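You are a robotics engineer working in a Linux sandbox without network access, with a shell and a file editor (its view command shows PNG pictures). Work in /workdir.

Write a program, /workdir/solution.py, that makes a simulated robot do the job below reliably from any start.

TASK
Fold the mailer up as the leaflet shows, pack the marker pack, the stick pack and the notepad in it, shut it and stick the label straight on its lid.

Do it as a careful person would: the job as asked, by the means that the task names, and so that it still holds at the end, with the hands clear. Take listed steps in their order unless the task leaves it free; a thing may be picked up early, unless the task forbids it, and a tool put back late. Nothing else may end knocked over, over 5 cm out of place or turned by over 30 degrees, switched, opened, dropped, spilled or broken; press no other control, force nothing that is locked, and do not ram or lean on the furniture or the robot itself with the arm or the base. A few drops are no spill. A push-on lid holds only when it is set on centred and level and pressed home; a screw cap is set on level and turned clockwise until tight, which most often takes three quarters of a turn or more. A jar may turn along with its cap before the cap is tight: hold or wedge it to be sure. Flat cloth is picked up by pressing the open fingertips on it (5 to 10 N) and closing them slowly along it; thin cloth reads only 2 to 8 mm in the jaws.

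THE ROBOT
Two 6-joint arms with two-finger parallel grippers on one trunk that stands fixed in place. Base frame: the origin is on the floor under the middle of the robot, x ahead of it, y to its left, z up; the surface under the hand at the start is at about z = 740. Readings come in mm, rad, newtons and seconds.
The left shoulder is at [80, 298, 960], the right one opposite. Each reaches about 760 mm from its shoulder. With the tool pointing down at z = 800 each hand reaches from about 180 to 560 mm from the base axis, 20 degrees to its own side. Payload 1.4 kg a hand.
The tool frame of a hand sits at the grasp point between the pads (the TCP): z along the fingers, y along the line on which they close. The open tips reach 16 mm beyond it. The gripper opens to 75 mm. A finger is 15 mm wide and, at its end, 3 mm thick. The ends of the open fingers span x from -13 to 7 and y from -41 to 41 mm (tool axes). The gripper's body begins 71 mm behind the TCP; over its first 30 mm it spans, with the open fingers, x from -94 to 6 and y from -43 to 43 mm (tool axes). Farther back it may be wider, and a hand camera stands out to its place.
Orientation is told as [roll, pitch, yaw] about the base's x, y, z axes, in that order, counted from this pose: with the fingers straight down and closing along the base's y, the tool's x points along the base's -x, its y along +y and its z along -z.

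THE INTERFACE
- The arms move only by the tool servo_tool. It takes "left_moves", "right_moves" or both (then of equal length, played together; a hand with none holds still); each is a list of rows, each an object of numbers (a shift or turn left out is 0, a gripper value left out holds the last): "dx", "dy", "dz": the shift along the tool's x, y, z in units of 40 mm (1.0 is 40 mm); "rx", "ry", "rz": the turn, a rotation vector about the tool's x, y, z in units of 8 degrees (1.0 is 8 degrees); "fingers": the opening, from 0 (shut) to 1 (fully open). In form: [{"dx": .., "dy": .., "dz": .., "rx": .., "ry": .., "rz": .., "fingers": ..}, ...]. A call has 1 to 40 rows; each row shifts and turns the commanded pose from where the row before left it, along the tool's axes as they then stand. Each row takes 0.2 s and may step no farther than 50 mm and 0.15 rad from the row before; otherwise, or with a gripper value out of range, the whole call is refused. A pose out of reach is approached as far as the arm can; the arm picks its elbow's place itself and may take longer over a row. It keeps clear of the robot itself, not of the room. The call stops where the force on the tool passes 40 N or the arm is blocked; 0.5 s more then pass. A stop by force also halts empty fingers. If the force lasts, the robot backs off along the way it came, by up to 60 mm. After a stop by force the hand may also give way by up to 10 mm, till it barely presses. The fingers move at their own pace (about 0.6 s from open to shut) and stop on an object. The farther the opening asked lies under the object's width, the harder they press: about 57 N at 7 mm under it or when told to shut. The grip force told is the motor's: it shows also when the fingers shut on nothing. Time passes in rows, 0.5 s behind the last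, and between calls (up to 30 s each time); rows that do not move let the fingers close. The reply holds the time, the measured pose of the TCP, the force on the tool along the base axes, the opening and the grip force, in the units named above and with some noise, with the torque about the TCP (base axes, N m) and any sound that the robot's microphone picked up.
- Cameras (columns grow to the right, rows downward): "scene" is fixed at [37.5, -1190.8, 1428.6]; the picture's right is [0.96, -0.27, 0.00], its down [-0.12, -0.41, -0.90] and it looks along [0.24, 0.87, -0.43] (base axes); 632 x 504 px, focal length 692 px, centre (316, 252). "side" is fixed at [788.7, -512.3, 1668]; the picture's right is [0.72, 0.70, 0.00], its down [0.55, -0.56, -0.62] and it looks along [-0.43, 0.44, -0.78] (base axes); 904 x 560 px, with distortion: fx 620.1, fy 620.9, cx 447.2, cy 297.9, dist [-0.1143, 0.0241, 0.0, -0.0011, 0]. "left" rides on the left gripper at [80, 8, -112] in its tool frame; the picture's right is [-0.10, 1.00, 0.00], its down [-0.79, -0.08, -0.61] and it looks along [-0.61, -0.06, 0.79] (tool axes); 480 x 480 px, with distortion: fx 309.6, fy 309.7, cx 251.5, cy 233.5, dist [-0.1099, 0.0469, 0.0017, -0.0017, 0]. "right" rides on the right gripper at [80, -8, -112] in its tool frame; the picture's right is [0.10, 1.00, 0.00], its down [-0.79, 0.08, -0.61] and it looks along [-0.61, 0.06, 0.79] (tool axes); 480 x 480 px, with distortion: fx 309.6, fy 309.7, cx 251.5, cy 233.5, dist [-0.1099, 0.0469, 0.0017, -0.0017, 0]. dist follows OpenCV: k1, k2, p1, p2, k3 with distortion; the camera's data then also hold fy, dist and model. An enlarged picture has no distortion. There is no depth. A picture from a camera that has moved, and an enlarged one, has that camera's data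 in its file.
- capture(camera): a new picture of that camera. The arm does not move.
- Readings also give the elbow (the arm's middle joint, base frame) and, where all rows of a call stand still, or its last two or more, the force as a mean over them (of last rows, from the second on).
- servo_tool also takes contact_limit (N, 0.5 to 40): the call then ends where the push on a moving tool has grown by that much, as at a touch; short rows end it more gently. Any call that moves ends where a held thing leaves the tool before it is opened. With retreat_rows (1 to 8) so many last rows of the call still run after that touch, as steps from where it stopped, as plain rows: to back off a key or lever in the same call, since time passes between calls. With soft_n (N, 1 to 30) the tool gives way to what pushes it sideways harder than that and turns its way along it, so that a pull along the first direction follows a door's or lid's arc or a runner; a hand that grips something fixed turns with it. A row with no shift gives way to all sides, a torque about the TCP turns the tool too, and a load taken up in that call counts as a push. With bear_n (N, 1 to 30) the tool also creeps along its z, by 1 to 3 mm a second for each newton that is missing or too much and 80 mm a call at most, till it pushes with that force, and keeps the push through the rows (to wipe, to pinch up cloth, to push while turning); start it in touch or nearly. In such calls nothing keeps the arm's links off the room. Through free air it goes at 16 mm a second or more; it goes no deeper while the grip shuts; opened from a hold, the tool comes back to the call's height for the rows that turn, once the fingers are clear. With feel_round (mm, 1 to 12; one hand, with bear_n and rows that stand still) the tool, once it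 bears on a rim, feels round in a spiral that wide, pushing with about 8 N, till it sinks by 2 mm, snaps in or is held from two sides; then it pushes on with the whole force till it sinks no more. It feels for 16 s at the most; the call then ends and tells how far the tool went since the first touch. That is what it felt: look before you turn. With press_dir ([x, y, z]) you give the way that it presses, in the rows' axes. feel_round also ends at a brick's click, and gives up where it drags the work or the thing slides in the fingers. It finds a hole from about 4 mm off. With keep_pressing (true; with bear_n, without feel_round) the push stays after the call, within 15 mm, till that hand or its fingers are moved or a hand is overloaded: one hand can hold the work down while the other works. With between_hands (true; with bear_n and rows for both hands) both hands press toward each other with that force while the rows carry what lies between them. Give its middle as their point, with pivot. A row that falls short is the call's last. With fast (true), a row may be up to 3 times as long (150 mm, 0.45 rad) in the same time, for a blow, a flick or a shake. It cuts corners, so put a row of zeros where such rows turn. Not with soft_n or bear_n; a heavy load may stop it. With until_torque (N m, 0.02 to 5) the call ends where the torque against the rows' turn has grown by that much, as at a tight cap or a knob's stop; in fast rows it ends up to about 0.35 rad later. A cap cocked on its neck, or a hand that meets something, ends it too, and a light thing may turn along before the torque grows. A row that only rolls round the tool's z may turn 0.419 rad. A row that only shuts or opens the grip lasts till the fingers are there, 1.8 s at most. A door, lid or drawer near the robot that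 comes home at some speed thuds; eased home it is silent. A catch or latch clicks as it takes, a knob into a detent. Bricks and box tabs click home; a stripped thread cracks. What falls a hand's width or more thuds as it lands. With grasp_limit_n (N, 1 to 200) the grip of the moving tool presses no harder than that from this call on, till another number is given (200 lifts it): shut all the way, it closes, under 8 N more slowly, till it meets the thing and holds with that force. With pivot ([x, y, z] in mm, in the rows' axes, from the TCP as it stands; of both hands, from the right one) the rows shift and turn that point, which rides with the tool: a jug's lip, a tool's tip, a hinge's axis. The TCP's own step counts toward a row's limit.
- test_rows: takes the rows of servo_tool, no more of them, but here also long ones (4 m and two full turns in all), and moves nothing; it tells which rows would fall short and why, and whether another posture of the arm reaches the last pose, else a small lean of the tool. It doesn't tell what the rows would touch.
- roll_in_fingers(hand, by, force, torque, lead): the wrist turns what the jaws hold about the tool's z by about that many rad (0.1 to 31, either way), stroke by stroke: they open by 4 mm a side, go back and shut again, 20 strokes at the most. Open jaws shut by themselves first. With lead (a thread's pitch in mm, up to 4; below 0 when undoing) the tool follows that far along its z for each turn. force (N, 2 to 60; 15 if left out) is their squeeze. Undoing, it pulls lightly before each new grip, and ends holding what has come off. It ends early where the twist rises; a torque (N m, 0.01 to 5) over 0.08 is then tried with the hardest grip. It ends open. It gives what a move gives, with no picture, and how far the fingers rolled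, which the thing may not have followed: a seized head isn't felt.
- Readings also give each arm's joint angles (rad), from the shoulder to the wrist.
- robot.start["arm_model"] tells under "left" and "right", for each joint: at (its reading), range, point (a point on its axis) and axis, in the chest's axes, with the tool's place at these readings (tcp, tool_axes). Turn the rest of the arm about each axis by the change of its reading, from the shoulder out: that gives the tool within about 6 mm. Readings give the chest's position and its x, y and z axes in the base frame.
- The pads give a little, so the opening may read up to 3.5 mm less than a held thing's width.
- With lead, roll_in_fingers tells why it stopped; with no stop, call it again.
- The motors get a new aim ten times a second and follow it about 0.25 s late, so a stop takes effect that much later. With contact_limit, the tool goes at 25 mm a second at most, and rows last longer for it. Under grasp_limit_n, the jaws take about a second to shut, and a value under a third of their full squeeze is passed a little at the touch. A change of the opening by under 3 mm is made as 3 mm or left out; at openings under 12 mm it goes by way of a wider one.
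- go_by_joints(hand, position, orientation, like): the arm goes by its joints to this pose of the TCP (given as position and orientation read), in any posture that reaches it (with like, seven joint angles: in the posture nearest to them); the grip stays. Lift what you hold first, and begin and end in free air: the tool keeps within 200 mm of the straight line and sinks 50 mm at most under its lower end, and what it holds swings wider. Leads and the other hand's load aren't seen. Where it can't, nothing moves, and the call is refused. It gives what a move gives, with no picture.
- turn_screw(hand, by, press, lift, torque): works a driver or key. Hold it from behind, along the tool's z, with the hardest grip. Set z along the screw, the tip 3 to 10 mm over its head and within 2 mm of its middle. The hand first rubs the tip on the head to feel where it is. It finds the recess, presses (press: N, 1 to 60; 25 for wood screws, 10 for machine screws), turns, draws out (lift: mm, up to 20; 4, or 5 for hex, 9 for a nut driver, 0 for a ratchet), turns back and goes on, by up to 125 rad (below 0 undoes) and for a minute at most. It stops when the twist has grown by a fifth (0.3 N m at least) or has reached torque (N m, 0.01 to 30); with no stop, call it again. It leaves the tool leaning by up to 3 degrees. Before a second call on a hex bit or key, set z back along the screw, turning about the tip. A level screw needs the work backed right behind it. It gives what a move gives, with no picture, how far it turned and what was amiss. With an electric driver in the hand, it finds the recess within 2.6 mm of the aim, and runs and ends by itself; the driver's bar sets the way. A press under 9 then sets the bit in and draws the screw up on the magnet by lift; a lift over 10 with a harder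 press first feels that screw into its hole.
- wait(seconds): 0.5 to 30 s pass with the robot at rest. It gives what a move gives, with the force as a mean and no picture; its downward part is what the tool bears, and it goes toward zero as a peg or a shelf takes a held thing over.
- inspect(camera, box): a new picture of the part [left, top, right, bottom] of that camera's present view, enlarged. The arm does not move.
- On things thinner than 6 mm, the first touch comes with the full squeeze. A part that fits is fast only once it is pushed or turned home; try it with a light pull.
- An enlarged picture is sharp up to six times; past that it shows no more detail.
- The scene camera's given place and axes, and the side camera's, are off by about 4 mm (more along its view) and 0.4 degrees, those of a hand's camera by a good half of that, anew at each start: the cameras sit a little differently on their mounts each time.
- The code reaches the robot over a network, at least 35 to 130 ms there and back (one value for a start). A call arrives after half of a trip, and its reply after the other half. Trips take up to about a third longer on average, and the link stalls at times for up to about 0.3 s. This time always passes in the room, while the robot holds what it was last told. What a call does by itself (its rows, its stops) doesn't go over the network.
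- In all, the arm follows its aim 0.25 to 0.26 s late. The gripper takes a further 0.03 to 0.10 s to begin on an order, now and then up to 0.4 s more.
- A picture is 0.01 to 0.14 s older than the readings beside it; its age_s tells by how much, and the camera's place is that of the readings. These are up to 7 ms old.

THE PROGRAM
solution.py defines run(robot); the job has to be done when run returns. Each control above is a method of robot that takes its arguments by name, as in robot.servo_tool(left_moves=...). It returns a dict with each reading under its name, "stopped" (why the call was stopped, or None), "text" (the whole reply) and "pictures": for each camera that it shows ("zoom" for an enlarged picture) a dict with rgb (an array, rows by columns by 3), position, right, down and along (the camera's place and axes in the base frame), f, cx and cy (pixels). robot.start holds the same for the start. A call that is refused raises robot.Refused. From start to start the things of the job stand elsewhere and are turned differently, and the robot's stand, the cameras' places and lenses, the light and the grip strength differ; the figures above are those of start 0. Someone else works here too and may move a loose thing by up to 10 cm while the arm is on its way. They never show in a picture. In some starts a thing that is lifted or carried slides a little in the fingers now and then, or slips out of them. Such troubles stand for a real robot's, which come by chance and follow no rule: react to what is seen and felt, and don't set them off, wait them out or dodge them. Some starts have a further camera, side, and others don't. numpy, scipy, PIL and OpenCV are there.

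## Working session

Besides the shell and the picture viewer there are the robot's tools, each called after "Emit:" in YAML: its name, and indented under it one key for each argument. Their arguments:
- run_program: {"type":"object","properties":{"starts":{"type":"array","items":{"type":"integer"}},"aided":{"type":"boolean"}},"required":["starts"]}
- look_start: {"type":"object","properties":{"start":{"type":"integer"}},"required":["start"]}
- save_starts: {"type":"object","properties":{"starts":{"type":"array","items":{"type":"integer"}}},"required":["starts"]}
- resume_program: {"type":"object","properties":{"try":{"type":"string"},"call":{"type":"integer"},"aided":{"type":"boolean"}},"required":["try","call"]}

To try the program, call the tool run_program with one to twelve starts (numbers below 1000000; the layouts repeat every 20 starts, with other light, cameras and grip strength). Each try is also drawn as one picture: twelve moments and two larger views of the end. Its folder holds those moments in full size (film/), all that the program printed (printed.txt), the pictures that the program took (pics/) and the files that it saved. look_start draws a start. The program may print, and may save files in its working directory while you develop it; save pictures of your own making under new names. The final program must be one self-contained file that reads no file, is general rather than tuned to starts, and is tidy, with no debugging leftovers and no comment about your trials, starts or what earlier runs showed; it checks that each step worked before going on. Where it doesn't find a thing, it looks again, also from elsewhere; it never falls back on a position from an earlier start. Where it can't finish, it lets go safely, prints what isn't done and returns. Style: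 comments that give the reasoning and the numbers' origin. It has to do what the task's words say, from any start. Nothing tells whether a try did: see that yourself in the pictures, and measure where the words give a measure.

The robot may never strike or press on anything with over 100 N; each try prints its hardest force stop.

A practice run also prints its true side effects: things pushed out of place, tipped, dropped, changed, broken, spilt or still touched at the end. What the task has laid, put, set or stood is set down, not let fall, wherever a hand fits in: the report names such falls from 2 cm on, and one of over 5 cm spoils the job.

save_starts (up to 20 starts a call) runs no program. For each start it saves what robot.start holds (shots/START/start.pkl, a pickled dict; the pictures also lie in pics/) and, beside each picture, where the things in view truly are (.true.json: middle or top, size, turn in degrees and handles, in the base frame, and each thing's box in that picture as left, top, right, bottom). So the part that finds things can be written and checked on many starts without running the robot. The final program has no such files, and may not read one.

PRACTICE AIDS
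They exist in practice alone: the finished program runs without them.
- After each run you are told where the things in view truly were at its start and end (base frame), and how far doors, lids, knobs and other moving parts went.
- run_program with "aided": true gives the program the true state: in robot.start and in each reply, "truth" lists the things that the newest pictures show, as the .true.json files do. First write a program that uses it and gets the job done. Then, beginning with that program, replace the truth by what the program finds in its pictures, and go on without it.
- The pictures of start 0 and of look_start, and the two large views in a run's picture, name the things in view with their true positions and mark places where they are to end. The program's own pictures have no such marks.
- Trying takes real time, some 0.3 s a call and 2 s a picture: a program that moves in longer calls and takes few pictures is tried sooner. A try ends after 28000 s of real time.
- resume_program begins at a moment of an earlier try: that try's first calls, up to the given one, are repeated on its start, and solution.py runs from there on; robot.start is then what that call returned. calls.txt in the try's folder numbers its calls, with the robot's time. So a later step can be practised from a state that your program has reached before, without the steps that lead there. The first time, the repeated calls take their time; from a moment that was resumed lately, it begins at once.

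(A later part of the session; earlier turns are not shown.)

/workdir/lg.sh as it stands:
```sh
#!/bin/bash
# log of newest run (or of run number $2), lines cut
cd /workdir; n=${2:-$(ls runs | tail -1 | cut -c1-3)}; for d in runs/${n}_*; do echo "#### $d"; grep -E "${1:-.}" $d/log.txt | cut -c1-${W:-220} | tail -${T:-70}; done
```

Emit:
resume_program:
  try: "084_start2"
  call: 387
  aided: true

```text
start 2: the program ran to its end; ended at 1319 s after 358 calls; force stops 0; side effects: none; picture: runs/090_start2/film.png
truly, at the start (base frame, mm): mailer middle [383.0, 50.0, 741.0], turned -91.0 degrees; marker pack middle [549.0, 373.0, 750.0], turned 176.0 degrees; mailer inside top [387.0, 50.0, 743.0], turned -91.0 degrees; stick pack middle [503.0, 534.0, 750.0], turned -147.0 degrees; notepad middle [352.0, 505.0, 749.0], turned 48.0 degrees; label middle [478.0, -359.0, 815.0], turned -59.0 degrees; label feeder middle [513.0, -338.0, 777.0], turned -59.0 degrees; mailer left inner wall middle [386.0, 257.0, 741.0], turned to 0.0 degrees (shut 90.0, open 0.0); mailer left front ear middle [290.0, 180.0, 741.0], turned to -0.0 degrees (shut 90.0, open 0.0); mailer left wall top middle [385.0, 221.0, 741.0], turned to 0.0 degrees (shut 90.0, open 0.0); mailer left outer wall middle [385.0, 186.0, 741.0], turned to 0.0 degrees (shut 90.0, open 0.0); mailer right inner wall middle [380.0, -158.0, 741.0], turned to 0.0 degrees (shut 90.0, open 0.0); mailer right wall top middle [380.0, -122.0, 741.0], turned to 0.0 degrees (shut 90.0, open 0.0); mailer left back ear middle [480.0, 177.0, 741.0], turned to 0.0 degrees (shut 90.0, open 0.0); mailer front wall middle [287.0, 51.0, 741.0], turned to 0.0 degrees (shut 90.0, open 0.0); mailer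 right outer wall middle [381.0, -86.0, 741.0], turned to 0.0 degrees (shut 90.0, open 0.0)
truly, at the end (base frame, mm): mailer middle [382.0, 33.0, 741.0], turned -95.0 degrees; marker pack middle [412.0, 30.0, 753.0], turned 87.0 degrees; mailer inside top [386.0, 33.0, 743.0], turned -95.0 degrees; stick pack middle [503.0, 534.0, 750.0], turned -147.0 degrees; notepad middle [352.0, 505.0, 749.0], turned 48.0 degrees; label middle [478.0, -359.0, 815.0], turned -59.0 degrees; mailer right wall top middle [374.0, -67.0, 807.0], turned to 87.6 degrees (shut 90.0, open 0.0); mailer right front ear middle [338.0, -64.0, 773.0], turned to 89.6 degrees (shut 90.0, open 0.0); mailer right outer wall middle [373.0, -70.0, 774.0], turned to 89.6 degrees (shut 90.0, open 0.0); mailer right inner wall middle [374.0, -63.0, 775.0], turned to 91.8 degrees (shut 90.0, open 0.0); mailer right lid wing middle [440.0, -88.0, 870.0], turned to -1.4 degrees (shut 90.0, open 0.0); mailer right back ear middle [409.0, -70.0, 773.0], turned to 89.6 degrees (shut 90.0, open 0.0); mailer front wall middle [318.0, 38.0, 774.0], turned to 89.9 degrees (shut 90.0, open 0.0); mailer lid middle [449.0, 28.0, 869.0], turned to -1.4 degrees (shut 90.0, open 0.0); mailer tuck flap middle [452.0, 27.0, 960.0], turned to -0.1 degrees (shut 90.0, open 0.0); mailer back wall middle [446.0, 28.0, 774.0], turned to 89.3 degrees (shut 90.0, open 0.0)
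truly, parts that move: mailer left inner wall turns from 90 (shut) to 0 (open) degrees: 0 at the start, 0 to 129.1 on the way, 86.4 at the end; mailer left front ear turns from 90 (shut) to 0 (open) degrees: -0 at the start, -0 to 90.8 on the way, 89.6 at the end; mailer left wall top turns from 90 (shut) to 0 (open) degrees: 0 at the start, 0 to 93.4 on the way, 93 at the end; mailer left outer wall turns from 90 (shut) to 0 (open) degrees: 0 at the start, 0 to 90.5 on the way, 89.6 at the end; mailer right inner wall turns from 90 (shut) to 0 (open) degrees: 0 at the start, 0 to 130 on the way, 91.8 at the end; mailer right wall top turns from 90 (shut) to 0 (open) degrees: 0 at the start, 0 to 88.4 on the way, 87.6 at the end; mailer left back ear turns from 90 (shut) to 0 (open) degrees: 0 at the start, 0 to 96.8 on the way, 89.6 at the end; mailer front wall turns from 90 (shut) to 0 (open) degrees: 0 at the start, 0 to 89.9 on the way, 89.9 at the end
```

```bash
cd /workdir && T=90 W=170 ./lg.sh '==| roll | look|SHORT|STOP|click|seen|UNFIN|Error|LABEL|line [0-9]'
```

```text
#### runs/090_start2
 #397 look 3 [380,36,-95] front=90 back=24 frontE+=90 backE+=89 outer+=21 top+=8 inner+=37 frontE-=91 backE-=97 outer-=24 top-=4 inner-=39
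 #409 look 3 [372,35,-94] front=90 back=51 frontE+=90 backE+=90 outer+=21 top+=8 inner+=37 frontE-=91 backE-=90 outer-=24 top-=4 inner-=39
 #424 look 3 [377,35,-95] front=90 back=87 lid=-2 frontE+=90 backE+=89 outer+=21 top+=8 inner+=37 frontE-=91 backE-=90 outer-=24 top-=4 inner-=39
  #426 roll l(-110,33,83) e(3,-1,1) F(-2,1,0) o32    > at=(378,34,-95,0) outer-=84
  #428 roll l(-61,37,88) e(1,3,4) F(-3,-3,4) o60    > at=(379,34,-96,0) outer-=90 top-=11 inner-=64
  #429 roll l(-70,37,39) e(0,3,1) F(-1,-1,2) o36    > at=(378,34,-95,0) backE+=90 inner+=36 outer-=88 top-=13 inner-=129
  #430 roll l(-91,40,36) e(3,6,7) F(-1,-5,12) o14    > at=(379,34,-96,0) backE+=89 frontE-=90 outer-=90 top-=40
  #431 roll l(-99,40,35) e(2,6,6) F(-3,-4,6) o10    > top-=49 inner-=127
  #441 seat l(-103,32,17) e(-3,-2,-5) F(6,12,14) o9   heard: click, click > top-=93 inner-=87
  #446 roll l(-96,38,99) e(4,4,0) F(-1,-1,-3) o36    > 
 #451 look 3 [379,34,-96] lid=-3 outer+=21 top+=8 inner+=36 wing+=-2
 #461 look 4 [382,33,-94] lid=-2 outer+=21 top+=8 inner+=36 wing+=-2
  #467 roll r(108,34,89) e(-5,0,7) F(2,1,-1) o32    > outer+=76 top+=11 inner+=42
  #469 roll r(58,38,92) e(-4,4,8) F(3,-2,3) o61    > at=(382,34,-94,0) backE+=90 outer+=90 top+=15 inner+=54
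  #470 roll r(68,40,44) e(-2,6,6) F(2,-2,3) o36    > outer+=87 top+=19 inner+=121
  #471 roll r(88,41,38) e(-6,7,9) F(0,-6,12) o14    > outer+=90 top+=38 inner+=130
  #472 roll r(96,41,38) e(-4,7,9) F(3,-6,8) o11    > top+=45 inner+=128
  #482 seat r(102,29,17) e(1,-5,-10) F(-6,9,7) o10   heard: click, click > at=(382,33,-95,0) back=89 top+=81 inner+=100
  #487 roll r(94,35,102) e(-6,1,3) F(1,2,-1) o36    > wing+=-1
 #492 look 3 [382,33,-95] lid=-2 wing+=-1
 #501 look 4 [382,33,-95] lid=-1 wing+=-1
== walls done, call 501, 275s real, clock 852
 #504 marker pack seen (548,374,174) err (-1,0,-2) z10 t0
 #524 look 4 [382,33,-95] lid=-1 wing+=-1
 #560 marker pack seen (935,719,26) err (523,689,-61) z13 t0
 #567 marker pack seen (752,587,11) err (340,557,-76) z13 t0
 #577 marker pack seen (831,584,168) err (419,554,81) z13 t0
 #587 marker pack seen (711,529,100) err (299,499,12) z13 t0
 #600 marker pack seen (737,535,96) err (325,505,9) z13 t0
 #613 marker pack seen (738,534,96) err (326,504,9) z13 t0
 #625 marker pack seen (736,535,96) err (324,505,9) z13 t0
 #633 look 4 [382,33,-95] lid=-1 wing+=-1
 #636 marker pack seen (902,615,6) err (490,585,-81) z13 t0
 #643 marker pack seen (914,610,4) err (502,580,-82) z13 t0
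 #650 marker pack seen (914,616,6) err (502,586,-81) z13 t0
 #657 marker pack seen (919,615,6) err (507,585,-81) z13 t0
 #664 marker pack seen (910,615,7) err (498,585,-80) z13 t0
 #671 marker pack seen (914,610,2) err (502,580,-85) z13 t0
 #678 marker pack seen (912,615,7) err (500,585,-80) z13 t0
 #686 look 4 [382,33,-95] lid=-1 wing+=-1
 #689 marker pack seen (918,615,2) err (506,585,-85) z13 t0
 #698 marker pack seen (918,615,6) err (506,585,-81) z13 t0
 #705 marker pack seen (914,615,6) err (502,585,-80) z13 t0
 #712 marker pack seen (917,616,6) err (505,586,-81) z13 t0
 #720 marker pack seen (914,615,7) err (502,585,-80) z13 t0
 #727 marker pack seen (914,615,6) err (502,585,-81) z13 t0
 #734 marker pack seen (916,615,4) err (504,585,-82) z13 t0
 #742 look 4 [382,33,-95] lid=-1 wing+=-1
 #745 marker pack seen (914,620,8) err (502,590,-79) z13 t0
UNFINISHED could not pack the marker pack
```

```bash
cd /workdir && ls && wc -l src/*.py
```

```text
__pycache__
c1.py
c2.py
cal.pkl
calib0.py
dump.py
exp.py
k1.py
last.sh
lay.py
lays.py
lg.sh
log.txt
mk.sh
mkx.sh
off.py
old
pics
rect.py
runs
sheet.py
shots
solution.py
src
start0
t1.py
t2.py
t3.py
v
vis.py
   317 src/a_geo.py
   228 src/b_motion.py
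   119 src/c_room.py
   245 src/d_eye.py
   288 src/d_find.py
   116 src/dev.py
   176 src/e_paths.py
   217 src/f_work.py
   149 src/g_pack.py
   198 src/h_tray.py
    97 src/i_lid.py
   162 src/j_label.py
  2312 total
```

```bash
cd /workdir && cat src/a_geo.py src/b_motion.py
```

```text
import copy
import functools
import itertools
import re

import cv2
import numpy as np
from scipy import ndimage
from scipy.optimize import least_squares
from scipy.spatial.distance import cdist
from scipy.spatial.transform import Rotation

X, Y, Z = np.eye(3)
TABLE = 740.0                          # height of the table top
DOWN = np.diag([-1.0, 1.0, -1.0])      # tool axes at roll = pitch = yaw = 0
OTHER = {'left': 'right', 'right': 'left'}
POSE = ('x', 'y', 'yaw')


class Unfinished(Exception):
    """The job cannot go on; the text tells why."""


def vec(*values):
    return np.array(values, float)


def unit(v):
    return v / np.linalg.norm(v)


def cos(degrees):
    return np.cos(np.radians(degrees))


def sin(degrees):
    return np.sin(np.radians(degrees))


def turn(axis, degrees=None):
    """Rotation matrix about an axis, or of a rotation vector in rad."""
    axis = np.asarray(axis, float)
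    return cv2.Rodrigues(axis if degrees is None else unit(axis) * np.radians(degrees))[0]


def turn_vector(rotation):
    return Rotation.from_matrix(rotation).as_rotvec()


def wrap(degrees):
    return (degrees + 180) % 360 - 180


def climb(worth, start, steps, halvings):
    """Goes from the start to ever better values, by steps along one axis that are halved at each top."""
    best, steps = (worth(start), start), np.diag(np.array(steps, float))
    for _ in range(halvings + 1):
        for _ in range(12):
            top = max(((worth(best[1] + step), best[1] + step) for step in (*steps, *-steps)), key=lambda own: own[0])
            if top[0] <= best[0]:
                break
            best = top
        steps /= 2
    return best[1]


# ---------------------------------------------------------------- the mailer

CARD = 3.0      # thickness; the creases turn about the middle of the card


def _both_halves(half):
    return half + [(-x, y) for x, y in half[::-1]]


def _panels():
    """The flat blank as measured in pictures from above: name -> (parent, point on the crease,
    crease axis, outline). The origin is the middle of the base, y points to the lid, and a
    positive angle lifts a panel off the table. A trailing + or - tells the side in x."""
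    panels = {
        'base': (None, None, None, _both_halves([(103.4, -64.5), (103.4, 64)])),
        'front': ('base', (0, -64.5), -X, _both_halves([(100.5, -64.5), (100.5, -128.8)])),
        'back': ('base', (0, 64), X, _both_halves([(100.5, 64), (100.5, 129)])),
        'lid': ('back', (0, 129), X, _both_halves([(92.5, 129), (92.5, 253.8)])),
        'flap': ('lid', (0, 253.8), X, _both_halves(
            [(87.7, 253.8), (87.7, 293), (84.3, 302.6), (77.4, 309.8), (68, 313.2)]))}
    ear = [(100.5, 67.2), (157, 67.2), (160.5, 71), (160.5, 111.5), (135, 125.2), (100.5, 127.5)]
    sides = {
        'front ear': ('front', ear[0][0], [(x, -y) for x, y in ear]),
        'back ear': ('back', ear[0][0], ear),
        'outer': ('base', 103.4, [(103.4, -65.6), (169, -65.6), (169, 65.6), (103.4, 65.6)]),
        'top': ('outer', 169, [(169, -62), (175.6, -62), (175.6, 62), (169, 62)]),
        'inner': ('top', 175.6, [(175.6, -62), (238.7, -59.5), (238.7, 59.5), (175.6, 62)]),
        'wing': ('lid', 92.5, [(92.5, 131), (103, 133.6), (117.2, 141.8), (131, 156.8),
                               (140.5, 170.7), (148.4, 185), (148.3, 228), (92.5, 247.5)])}
    for sign, mark in ((1, '+'), (-1, '-')):
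        for name, (parent, crease, outline) in sides.items():
            panels[name + mark] = (parent + mark if parent in sides else parent, (sign * crease, 0),
                                   -sign * Y, [(sign * x, y) for x, y in outline])
    return panels


PANELS = _panels()
BLANK = [panel[3] for panel in PANELS.values()]


def named(part, side):
    return part + ('+' if side > 0 else '-')


class Mailer:
    """Where the mailer stands and how far each crease is folded, in degrees."""

    worked = ()         # panels that the fingers are meant to touch

    def __init__(self, x, y, yaw, folds=None):
        self.x, self.y, self.yaw = x, y, yaw
        self.folds = dict.fromkeys(PANELS, 0.0) | (folds or {})

    def but(self, folds):
        return Mailer(self.x, self.y, self.yaw, self.folds | folds)

    def without(self, *panels):
        box = self.but({})
        box.worked = panels
        return box

    @property
    def axes(self):
        return turn(Z, self.yaw)

    def at(self, x, y, z=0.0):
        """A point of the mailer's frame (z from the table up) in the base frame."""
        return vec(self.x, self.y, TABLE) + self.axes @ vec(x, y, z)

    def local(self, points):
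        return (points - self.at(0, 0)) @ self.axes

    def frames(self):
        """For each panel (R, t): R @ (x, y, 0) + t is where its flat point (x, y) now is."""
        frames = {'base': (self.axes, self.at(0, 0, CARD / 2))}
        for name, (parent, point, axis, _) in PANELS.items():
            if parent:
                (rot, shift), own, point = frames[parent], turn(axis, self.folds[name]), vec(*point, 0)
                frames[name] = rot @ own, shift + rot @ (point - own @ point)
        return frames

    def moved(self, changes):
        """The mailer after these changes of x, y, yaw and folds."""
        x, y, yaw = (getattr(self, name) + changes.get(name, 0) for name in POSE)
        return Mailer(x, y, yaw, {name: angle + changes.get(name, 0) for name, angle in self.folds.items()})

    def hulls(self):
        return [np.array(PANELS[name][3]) @ rot[:, :2].T + shift for name, (rot, shift) in self.frames().items()]

    def slabs(self):
        return [(*frame, tuple(PANELS[name][3]), CARD) for name, frame in self.frames().items()]


class Block:
    """A box-shaped thing; its first size lies along the heading yaw, and its foot `lift` mm above
    the table."""

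    def __init__(self, x, y, yaw, size, lift=0.0):
        self.x, self.y, self.yaw, self.size, self.lift = x, y, yaw, vec(*size), lift

    axes, at, local = Mailer.axes, Mailer.at, Mailer.local

    def moved(self, changes):
        return Block(*(getattr(self, name) + changes.get(name, 0) for name in POSE), self.size, self.lift)

    @property
    def outline(self):
        return vec((1, -1), (1, 1), (-1, 1), (-1, -1)) * self.size[:2] / 2

    def hulls(self):
        return [np.array([self.at(*corner, self.lift + z) for corner in self.outline for z in (0, self.size[2])])]

    def flat_gap(self, points):
        """The distance of points from the block, as seen from above."""
        return np.linalg.norm(np.maximum(abs(self.local(points)[..., :2]) - self.size[:2] / 2, 0), axis=-1)

    def gap(self, spheres):
        beyond = np.abs(self.local(spheres[:, :3]) - (self.lift + self.size[2] / 2) * Z) - self.size / 2
        return (np.linalg.norm(np.maximum(beyond, 0), axis=1) - spheres[:, 3]).min()


# ------------------------------------------------------------------ the arms

MOVING = [0, 1, 3, 4, 5, 6]      # of the seven joints that are read, the third is fixed
# How hard each joint holds its aim (N m/rad), from how far it gives under a known push.
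STIFFNESS = vec(300, 330, 300, 15, 13, 7)
# How far friction keeps each joint behind its aim, from the readings after free moves.
FRICTION = np.radians([0.1, 0.28, 0.25, 1.1, 0.9, 0.95])


def _beads(a, b, radius_a, radius_b):
    """Spheres (x, y, z, radius) that fill a tapered rod."""
    a, b = vec(*a, radius_a), vec(*b, radius_b)
    count = int(np.linalg.norm(b[:3] - a[:3]) / max(6, 0.7 * min(radius_a, radius_b))) + 1
    return a + np.arange(count + 1)[:, None] / count * (b - a)


def placed(spheres, position, rot):
    return np.column_stack([spheres[:, :3] @ rot.T + position, spheres[:, 3]])


@functools.cache
def gripper_spheres(gap):
    """The gripper in its tool frame: the body and two triangular blades."""
    parts = [_beads((-82, y, -86), (-6, y, -86), 15, 15) for y in (-30, 0, 30)]
    for s in (-1, 1):
        y = s * gap / 2
        parts += [_beads((tip, y + 2 * s, 13), (root, y + 13 * s, -68), 3, 13)
                  for tip, root in ((3, -5), (-3, -42), (-4, -80))]
    return np.vstack(parts)


class Chain:
    """Kinematics of one arm, from the model that the robot gives at the start."""

    def __init__(self, start, side):
        model, chest = start['arm_model'][side], vec(*start['chest position'])
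        camera = (92, 8 if side == 'left' else -8, -123)
        self.behind = np.vstack([_beads((-14, 0, -135), camera, 8, 8), [[*camera, 20]],     # camera and roll motor
                                 _beads((-44, 0, -120), (-44, 0, -166), 32, 32)])
        self.zero = vec(*model['at'])[MOVING]
        self.limits = np.array(model['range'])[MOVING]
        self.points = np.array(model['point'])[MOVING] + chest
        self.axes = np.array([unit(vec(*model['axis'][i])) for i in MOVING])
        self.tcp = vec(*model['tcp']) + chest
        self.tool = Rotation.from_matrix(np.array(model['tool_axes']).T).as_matrix()
        self.ahead, _, points, axes = self.links(self.solve(vec(350, self.points[0, 1], 860), DOWN, self.zero)[0])
        self.levers = np.cross(axes, self.ahead - points)

    def off_by(self, error):
        """The arm as it truly is: six offsets of the joints, then a shift and a turn of the whole.
        Straight ahead of the shoulder the place of the tool reads right, whatever the offsets."""
        true, rot = copy.copy(self), turn(error[9:])
        shift = self.ahead + error[6:9] - error[:6] @ self.levers
        true.points, true.tcp = ((points - self.ahead) @ rot.T + shift for points in (self.points, self.tcp))
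        true.zero, true.axes, true.tool = self.zero - error[:6], self.axes @ rot.T, rot @ self.tool
        return true

    def links(self, q):
        rot, shift, points, axes = np.eye(3), np.zeros(3), [], []
        for point, axis, angle in zip(self.points, self.axes, q - self.zero):
            points.append(rot @ point + shift)
            axes.append(rot @ axis)
            own = turn(axis * angle)
            rot, shift = rot @ own, shift + rot @ (point - own @ point)
        return rot @ self.tcp + shift, rot @ self.tool, np.array(points), np.array(axes)

    def pose(self, q):
        return self.links(q)[:2]

    def solve(self, position, rotation, q):
        """Joint angles near q for a pose, and the miss in mm (a radian counts as 200 mm)."""
        for _ in range(60):
            p, rot, points, axes = self.links(q)
            error = np.r_[position - p, 200 * cv2.Rodrigues(rotation @ rot.T)[0].ravel()]
            if np.abs(error).max() < 0.02:
                break
            jac = np.r_[np.cross(axes, p - points).T, 200 * axes.T]
            step = np.linalg.solve(jac.T @ jac + 25 * np.eye(6), jac.T @ error)
            q = np.clip(q + step * min(1, 0.4 / np.abs(step).max()), *self.limits.T)
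        return q, np.linalg.norm(error)

    def give(self, q, point, force):
        """How far the joints give when the tool pushes with this force at this point."""
        _, _, points, axes = self.links(q)
        return np.cross(axes, point - points) @ force / 1000 / STIFFNESS

    def spheres(self, q, gap, load):
        """The whole arm as spheres: load, gripper, roll motor, wrist motor and bracket, forearm, elbow."""
        p, rot, points, axes = self.links(q)
        hand = placed(np.vstack([load, gripper_spheres(5 * int(np.ceil(max(gap, 0) / 5))), self.behind]), p, rot)
        wrist = p + rot @ vec(-44, 0, -166)
        outward = unit(points[4] - wrist)
        # The forearm is cranked: it starts 60 mm beside the elbow and is 245 mm long.
        crank = points[3] + turn(axes[2], 13.8) @ unit(points[2] - points[3]) * 245
        return np.vstack([hand, _beads(wrist, wrist + 55 * outward, 35, 37), _beads(wrist + 35 * outward, points[3], 36, 45),
                          _beads(points[3], crank, 38, 38), _beads(points[2], (points[1] + points[2]) / 2, 38, 38)])


def sphere_gap(a, b):
    return (cdist(a[:, :3], b[:, :3]) - a[:, None, 3] - b[None, :, 3]).min()


def arms_gap(a, b):
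    """The gap between two arms, each given as (true spheres, spheres as read). The robot stops a
    move that would bring the latter within some 15 mm of each other."""
    return min(sphere_gap(a[0], b[0]), sphere_gap(a[1], b[1]) - 15)


def outline_distance(points, outline):
    """Distance of 2-D points from a convex outline; 0 inside it."""
    a = np.array(outline, float)
    edge = np.roll(a, -1, 0) - a
    rel = points[:, None] - a
    along = np.clip((rel * edge).sum(2) / (edge * edge).sum(1), 0, 1)
    side = edge[:, 0] * rel[..., 1] - edge[:, 1] * rel[..., 0]
    outside = (side > 0).any(1) & (side < 0).any(1)
    return np.linalg.norm(rel - along[..., None] * edge, axis=2).min(1) * outside


def panel_gaps(spheres, mailer):
    gaps = {}
    for name, (rot, shift) in mailer.frames().items():
        if name in mailer.worked:
            continue
        local = (spheres[:, :3] - shift) @ rot
        gaps[name] = (np.hypot(outline_distance(local[:, :2], PANELS[name][3]), local[:, 2])
                      - spheres[:, 3] - CARD / 2).min()
    return gaps


class Aim:
    """A place for one hand: the tool has the axes `rot`, its fingers are `gap` mm apart, and the
    end of one finger (`finger` = -1 or 1 along the tool's y; 0 is midway between the two) is at
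    `at`. The hand pushes with the force `push`, at a point that lies `lever` from that end.
    `box` is the mailer as it will then stand, where the hand has changed it on the way."""

    def __init__(self, at, rot, gap=0.0, finger=0, push=(0, 0, 0), lever=(0, 0, 0), box=None):
        self.at, self.rot, self.gap, self.finger, self.box = np.array(at, float), rot, gap, finger, box
        self.push, self.lever = np.array(push, float), np.array(lever, float)

    def but(self, by=(0, 0, 0), **changes):
        new = Aim(**(vars(self) | changes))
        new.at = new.at + by
        return new

    @property
    def tcp(self):
        return self.at - self.rot @ vec(0, self.finger * max(self.gap, 0) / 2, 16)

    def seen_from(self, finger):
        return self.but(self.rot[:, 1] * (finger - self.finger) * max(self.gap, 0) / 2, finger=finger)

    def toward(self, goal, share):
        own = self.seen_from(goal.finger)
        mix = lambda a, b: a + share * (b - a)
        rot = own.rot @ turn(share * turn_vector(own.rot.T @ goal.rot))
        return Aim(mix(own.at, goal.at), rot, mix(own.gap, goal.gap), goal.finger, mix(own.push, goal.push),
                   mix(own.lever, goal.lever))


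class Arm:
    """One arm: what it was last told, what it reads, and how its readings are off."""

    def __init__(self, start, side):
        self.side, self.chain = side, Chain(start, side)
        self.error, self.true = np.zeros(12), self.chain
        self.load = np.zeros((0, 4))        # spheres of what the jaws carry, in the tool's frame
        self.read(start)
        self.rest()

    def read(self, reply):
        get = lambda name: reply[f'{self.side}_{name}']
        self.reading = vec(*get('position')), Rotation.from_euler('xyz', get('orientation')).as_matrix() @ DOWN
        self.q = self.chain.solve(*self.reading, vec(*get('joint angles'))[MOVING])[0]
        self.force, self.gap = vec(*get('force')), get('opening')

    def rest(self, gap=None):
        """At the start, and after a stop, the command lies where the tool is."""
        self.told, self.aim = self.reading, self.aim_at(self.q, self.gap if gap is None else gap)
        self.wanted, self.drag, self.unsure = self.q, np.zeros(6), False

    def fall_short(self):
        """Where the robot ends a call short of its aims, the command is left at a pose that can only
        be guessed from the readings."""
        self.wanted, self.aim, self.unsure = self.q, self.aim_at(self.q, self.aim.gap).but(push=self.aim.push, lever=self.aim.lever), True
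        self.told = self.command(self.aim)

    def correct(self, play=np.zeros(6)):
        """Takes up the errors found so far, and what the joints are off by at the present work."""
        self.true = self.chain.off_by(self.error + np.r_[play, np.zeros(6)])
        self.aim = self.aim_at(self.wanted, self.aim.gap).but(push=self.aim.push, lever=self.aim.lever)

    def aim_at(self, q, gap):
        position, rot = self.true.pose(q)
        return Aim(position + 16 * rot[:, 2], rot, gap)

    def here(self, finger=0):
        return self.aim_at(self.q, self.gap).seen_from(finger)

    def joints_for(self, aim, near=None):
        """Joint angles for an aim and their miss: near the given ones if that reaches it, else
        from a half-bent arm that points at the aim."""
        found = [] if near is None else [self.true.solve(aim.tcp, aim.rot, near)]
        if not found or found[0][1] > 1:
            way = aim.at - self.true.points[0]
            q = np.r_[np.arctan2(way[1], way[0]) * self.true.axes[0, 2], np.radians([35, 100, 45, 90, 0])]
            found.append(self.true.solve(aim.tcp, aim.rot, q))
        return min(found, key=lambda result: round(result[1] / 3))

    def bulks(self, aims):
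        """For each aim what the arm fills, as (true spheres, spheres as read and as told); None
        where the aim is out of reach."""
        q, (low, high) = None, self.chain.limits.T
        for aim in aims:
            q, miss = self.joints_for(aim, q)
            asked = q + self.true.give(q, aim.at + aim.lever, aim.push)
            within = miss < 1 and (asked > low + 0.04).all() and (asked < high - 0.04).all()
            yield self.bulk(q, aim.gap, *[asked][:int(aim.push.any())]) if within else None

    def bulk(self, q, gap, *asked):
        return (self.true.spheres(q, gap, self.load),
                np.vstack([self.chain.spheres(own, gap, self.load[:0]) for own in (q, *asked)]))

    def sweep(self, aims=()):
        """All that the arm fills at these aims, or else where it now is."""
        bulks = [bulk for bulk in self.bulks(aims) if bulk] or [self.bulk(self.q, self.gap)]
        return tuple(np.vstack(part) for part in zip(*bulks))

    def reaches(self, aims):
        return all(self.bulks(aims))

    def between(self, start, goal):
        """Aims up to a goal, at most 30 mm apart. The tool turns as it does when the joints turn
        evenly, so it never passes the end of the wrist's range."""
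        q0, q1 = self.joints_for(start)[0], self.joints_for(goal)[0]
        count = int(max(np.abs(q1 - q0).max() / 0.13, np.linalg.norm(goal.tcp - start.tcp) / 30)) + 1
        aims = []
        for share in np.arange(1, count) / count:
            rot = self.true.pose(q0 + share * (q1 - q0))[1]
            aims.append(Aim(start.tcp + share * (goal.tcp - start.tcp) + 16 * rot[:, 2], rot,
                            start.gap + share * (goal.gap - start.gap)))
        return aims + [goal]

    def command(self, aim):
        """The pose to ask for. It lies beyond the aim by what the soft joints give under the push
        and by what friction holds each one back in the way that it is turning."""
        q, _ = self.joints_for(aim, self.wanted)
        self.drag, self.wanted = np.clip(self.drag + 2 * (q - self.wanted), -FRICTION, FRICTION), q
        asked = q + self.drag + self.true.give(q, aim.at + aim.lever, aim.push)
        return self.chain.pose(np.clip(asked, *self.chain.limits.T))


def _rows_needed(a, b, step, degrees):
    return max(1, int(np.ceil(max(np.linalg.norm(b[0] - a[0]) / step,
                                  np.degrees(np.linalg.norm(turn_vector(a[1].T @ b[1]))) / degrees) - 1e-6)))


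class Rig:
    """The robot, moved by aims in the true base frame."""

    def __init__(self, robot):
        self.robot = robot
        self.arms = {side: Arm(robot.start, side) for side in OTHER}
        self.reply, self.clicks = robot.start, 0

    def take(self, reply):
        self.reply = reply
        self.clicks += reply['text'].count('click')
        for arm in self.arms.values():
            arm.read(reply)
        return reply

    def move(self, paths, step=40, degrees=7.5, carrying=False, **options):
        """Leads each hand through its list of aims; lists for both hands are played together.
        step and degrees are the most that an aim advances in a row of 0.2 s."""
        paths = {side: [path] if isinstance(path, Aim) else list(path) for side, path in paths.items()}
        arms = {side: self.arms[side] for side in paths}
        rows, heading_for = {side: [] for side in paths}, []
        for index in range(max(map(len, paths.values()))):
            goals = {side: path[min(index, len(path) - 1)] for side, path in paths.items()}
            count = max(_rows_needed((arms[side].aim.tcp, arms[side].aim.rot), (goal.tcp, goal.rot), step, degrees)
                        for side, goal in goals.items())
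            for share in np.arange(1, count + 1) / count:
                ends = {}
                for side, arm in arms.items():
                    aim = arm.aim.toward(goals[side], share)
                    ends[side] = arm.command(aim), aim.gap
                # A change of push moves the command as well: keep that within a row's limits.
                parts = max(_rows_needed(arms[side].told, pose, max(min(45, 1.3 * step), 10), 8.2)
                            for side, (pose, _) in ends.items())
                for side, (pose, gap) in ends.items():
                    rows[side] += self._rows(arms[side].told, pose, parts, gap)
                    arms[side].told = pose
                heading_for += [index] * parts
            for side, arm in arms.items():
                arm.aim = goals[side]
        for first in range(0, len(next(iter(rows.values()))), 40):
            self.take(self.robot.servo_tool(**{f'{side}_moves': own[first:first + 40]
                                               for side, own in rows.items()}, **options))
            stop = self.reply['stopped']
            if stop:
                # A stop sets the commands of both hands to where they are: the idle one bears down again.
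                idle = {side: arm.aim for side, arm in self.arms.items() if side not in paths and arm.aim.push.any()}
                for arm in self.arms.values():
                    arm.rest(arm.aim.gap)
                row = re.search(r'row (\d+)', self.reply['text'])
                if idle:
                    self.move(idle, step=15)
                if carrying or 'left the tool' not in stop or not row:
                    return False
                # Card that glides out of the jaws is no mishap.
                index = heading_for[first + int(row[1]) - 1]
                return self.move({side: path[min(index, len(path) - 1):] for side, path in paths.items()},
                                 step, degrees, **options)
            if 'out of reach' in self.reply['text']:
                self.wait(0.5)
                for arm in arms.values():
                    arm.fall_short()
                return False
        return True

    def pin(self, side):
        """Gives a hand in free air an absolute command, the pose that it is at."""
        arm = self.arms[side]
        (position, rot), joints = arm.reading, self.reply[f'{side}_joint angles']
        try:
            self.take(self.robot.go_by_joints(hand=side, position=position.tolist(), like=list(joints),
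                                              orientation=Rotation.from_matrix(rot @ DOWN).as_euler('xyz').tolist()))
        except self.robot.Refused:
            return
        arm.rest(arm.aim.gap)
        arm.told = position, rot

    @staticmethod
    def _rows(start, end, count, gap):
        spin = turn_vector(start[1].T @ end[1]) / count
        rows = []
        for i in range(count):
            shift = (start[1] @ turn(spin * i)).T @ (end[0] - start[0]) / count
            values = [*shift / 40, *np.degrees(spin) / 8, np.clip(gap / 75, 0, 1)]
            rows.append(dict(zip(('dx', 'dy', 'dz', 'rx', 'ry', 'rz', 'fingers'), map(float, values))))
        return rows

    def go(self, side, *aims, **options):
        return self.move({side: aims}, **options)

    def wait(self, seconds):
        self.take(self.robot.wait(seconds=seconds))

    def touch(self, side, aim, depth=14, force=6):
        """Lowers the fingers in 2 mm steps from the aim till they bear on something. Returns the
        aim at that height, or None. The force reading holds up to 5 N of joint friction."""
        arm = self.arms[side]
        for down in range(0, depth + 1, 2):
            self.go(side, aim.but(-down * Z), step=15)
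            if arm.force[2] > force:
                return aim.but(at=vec(*aim.at[:2], arm.here(aim.finger).at[2] + 0.08 * arm.force[2]))
        return None
```

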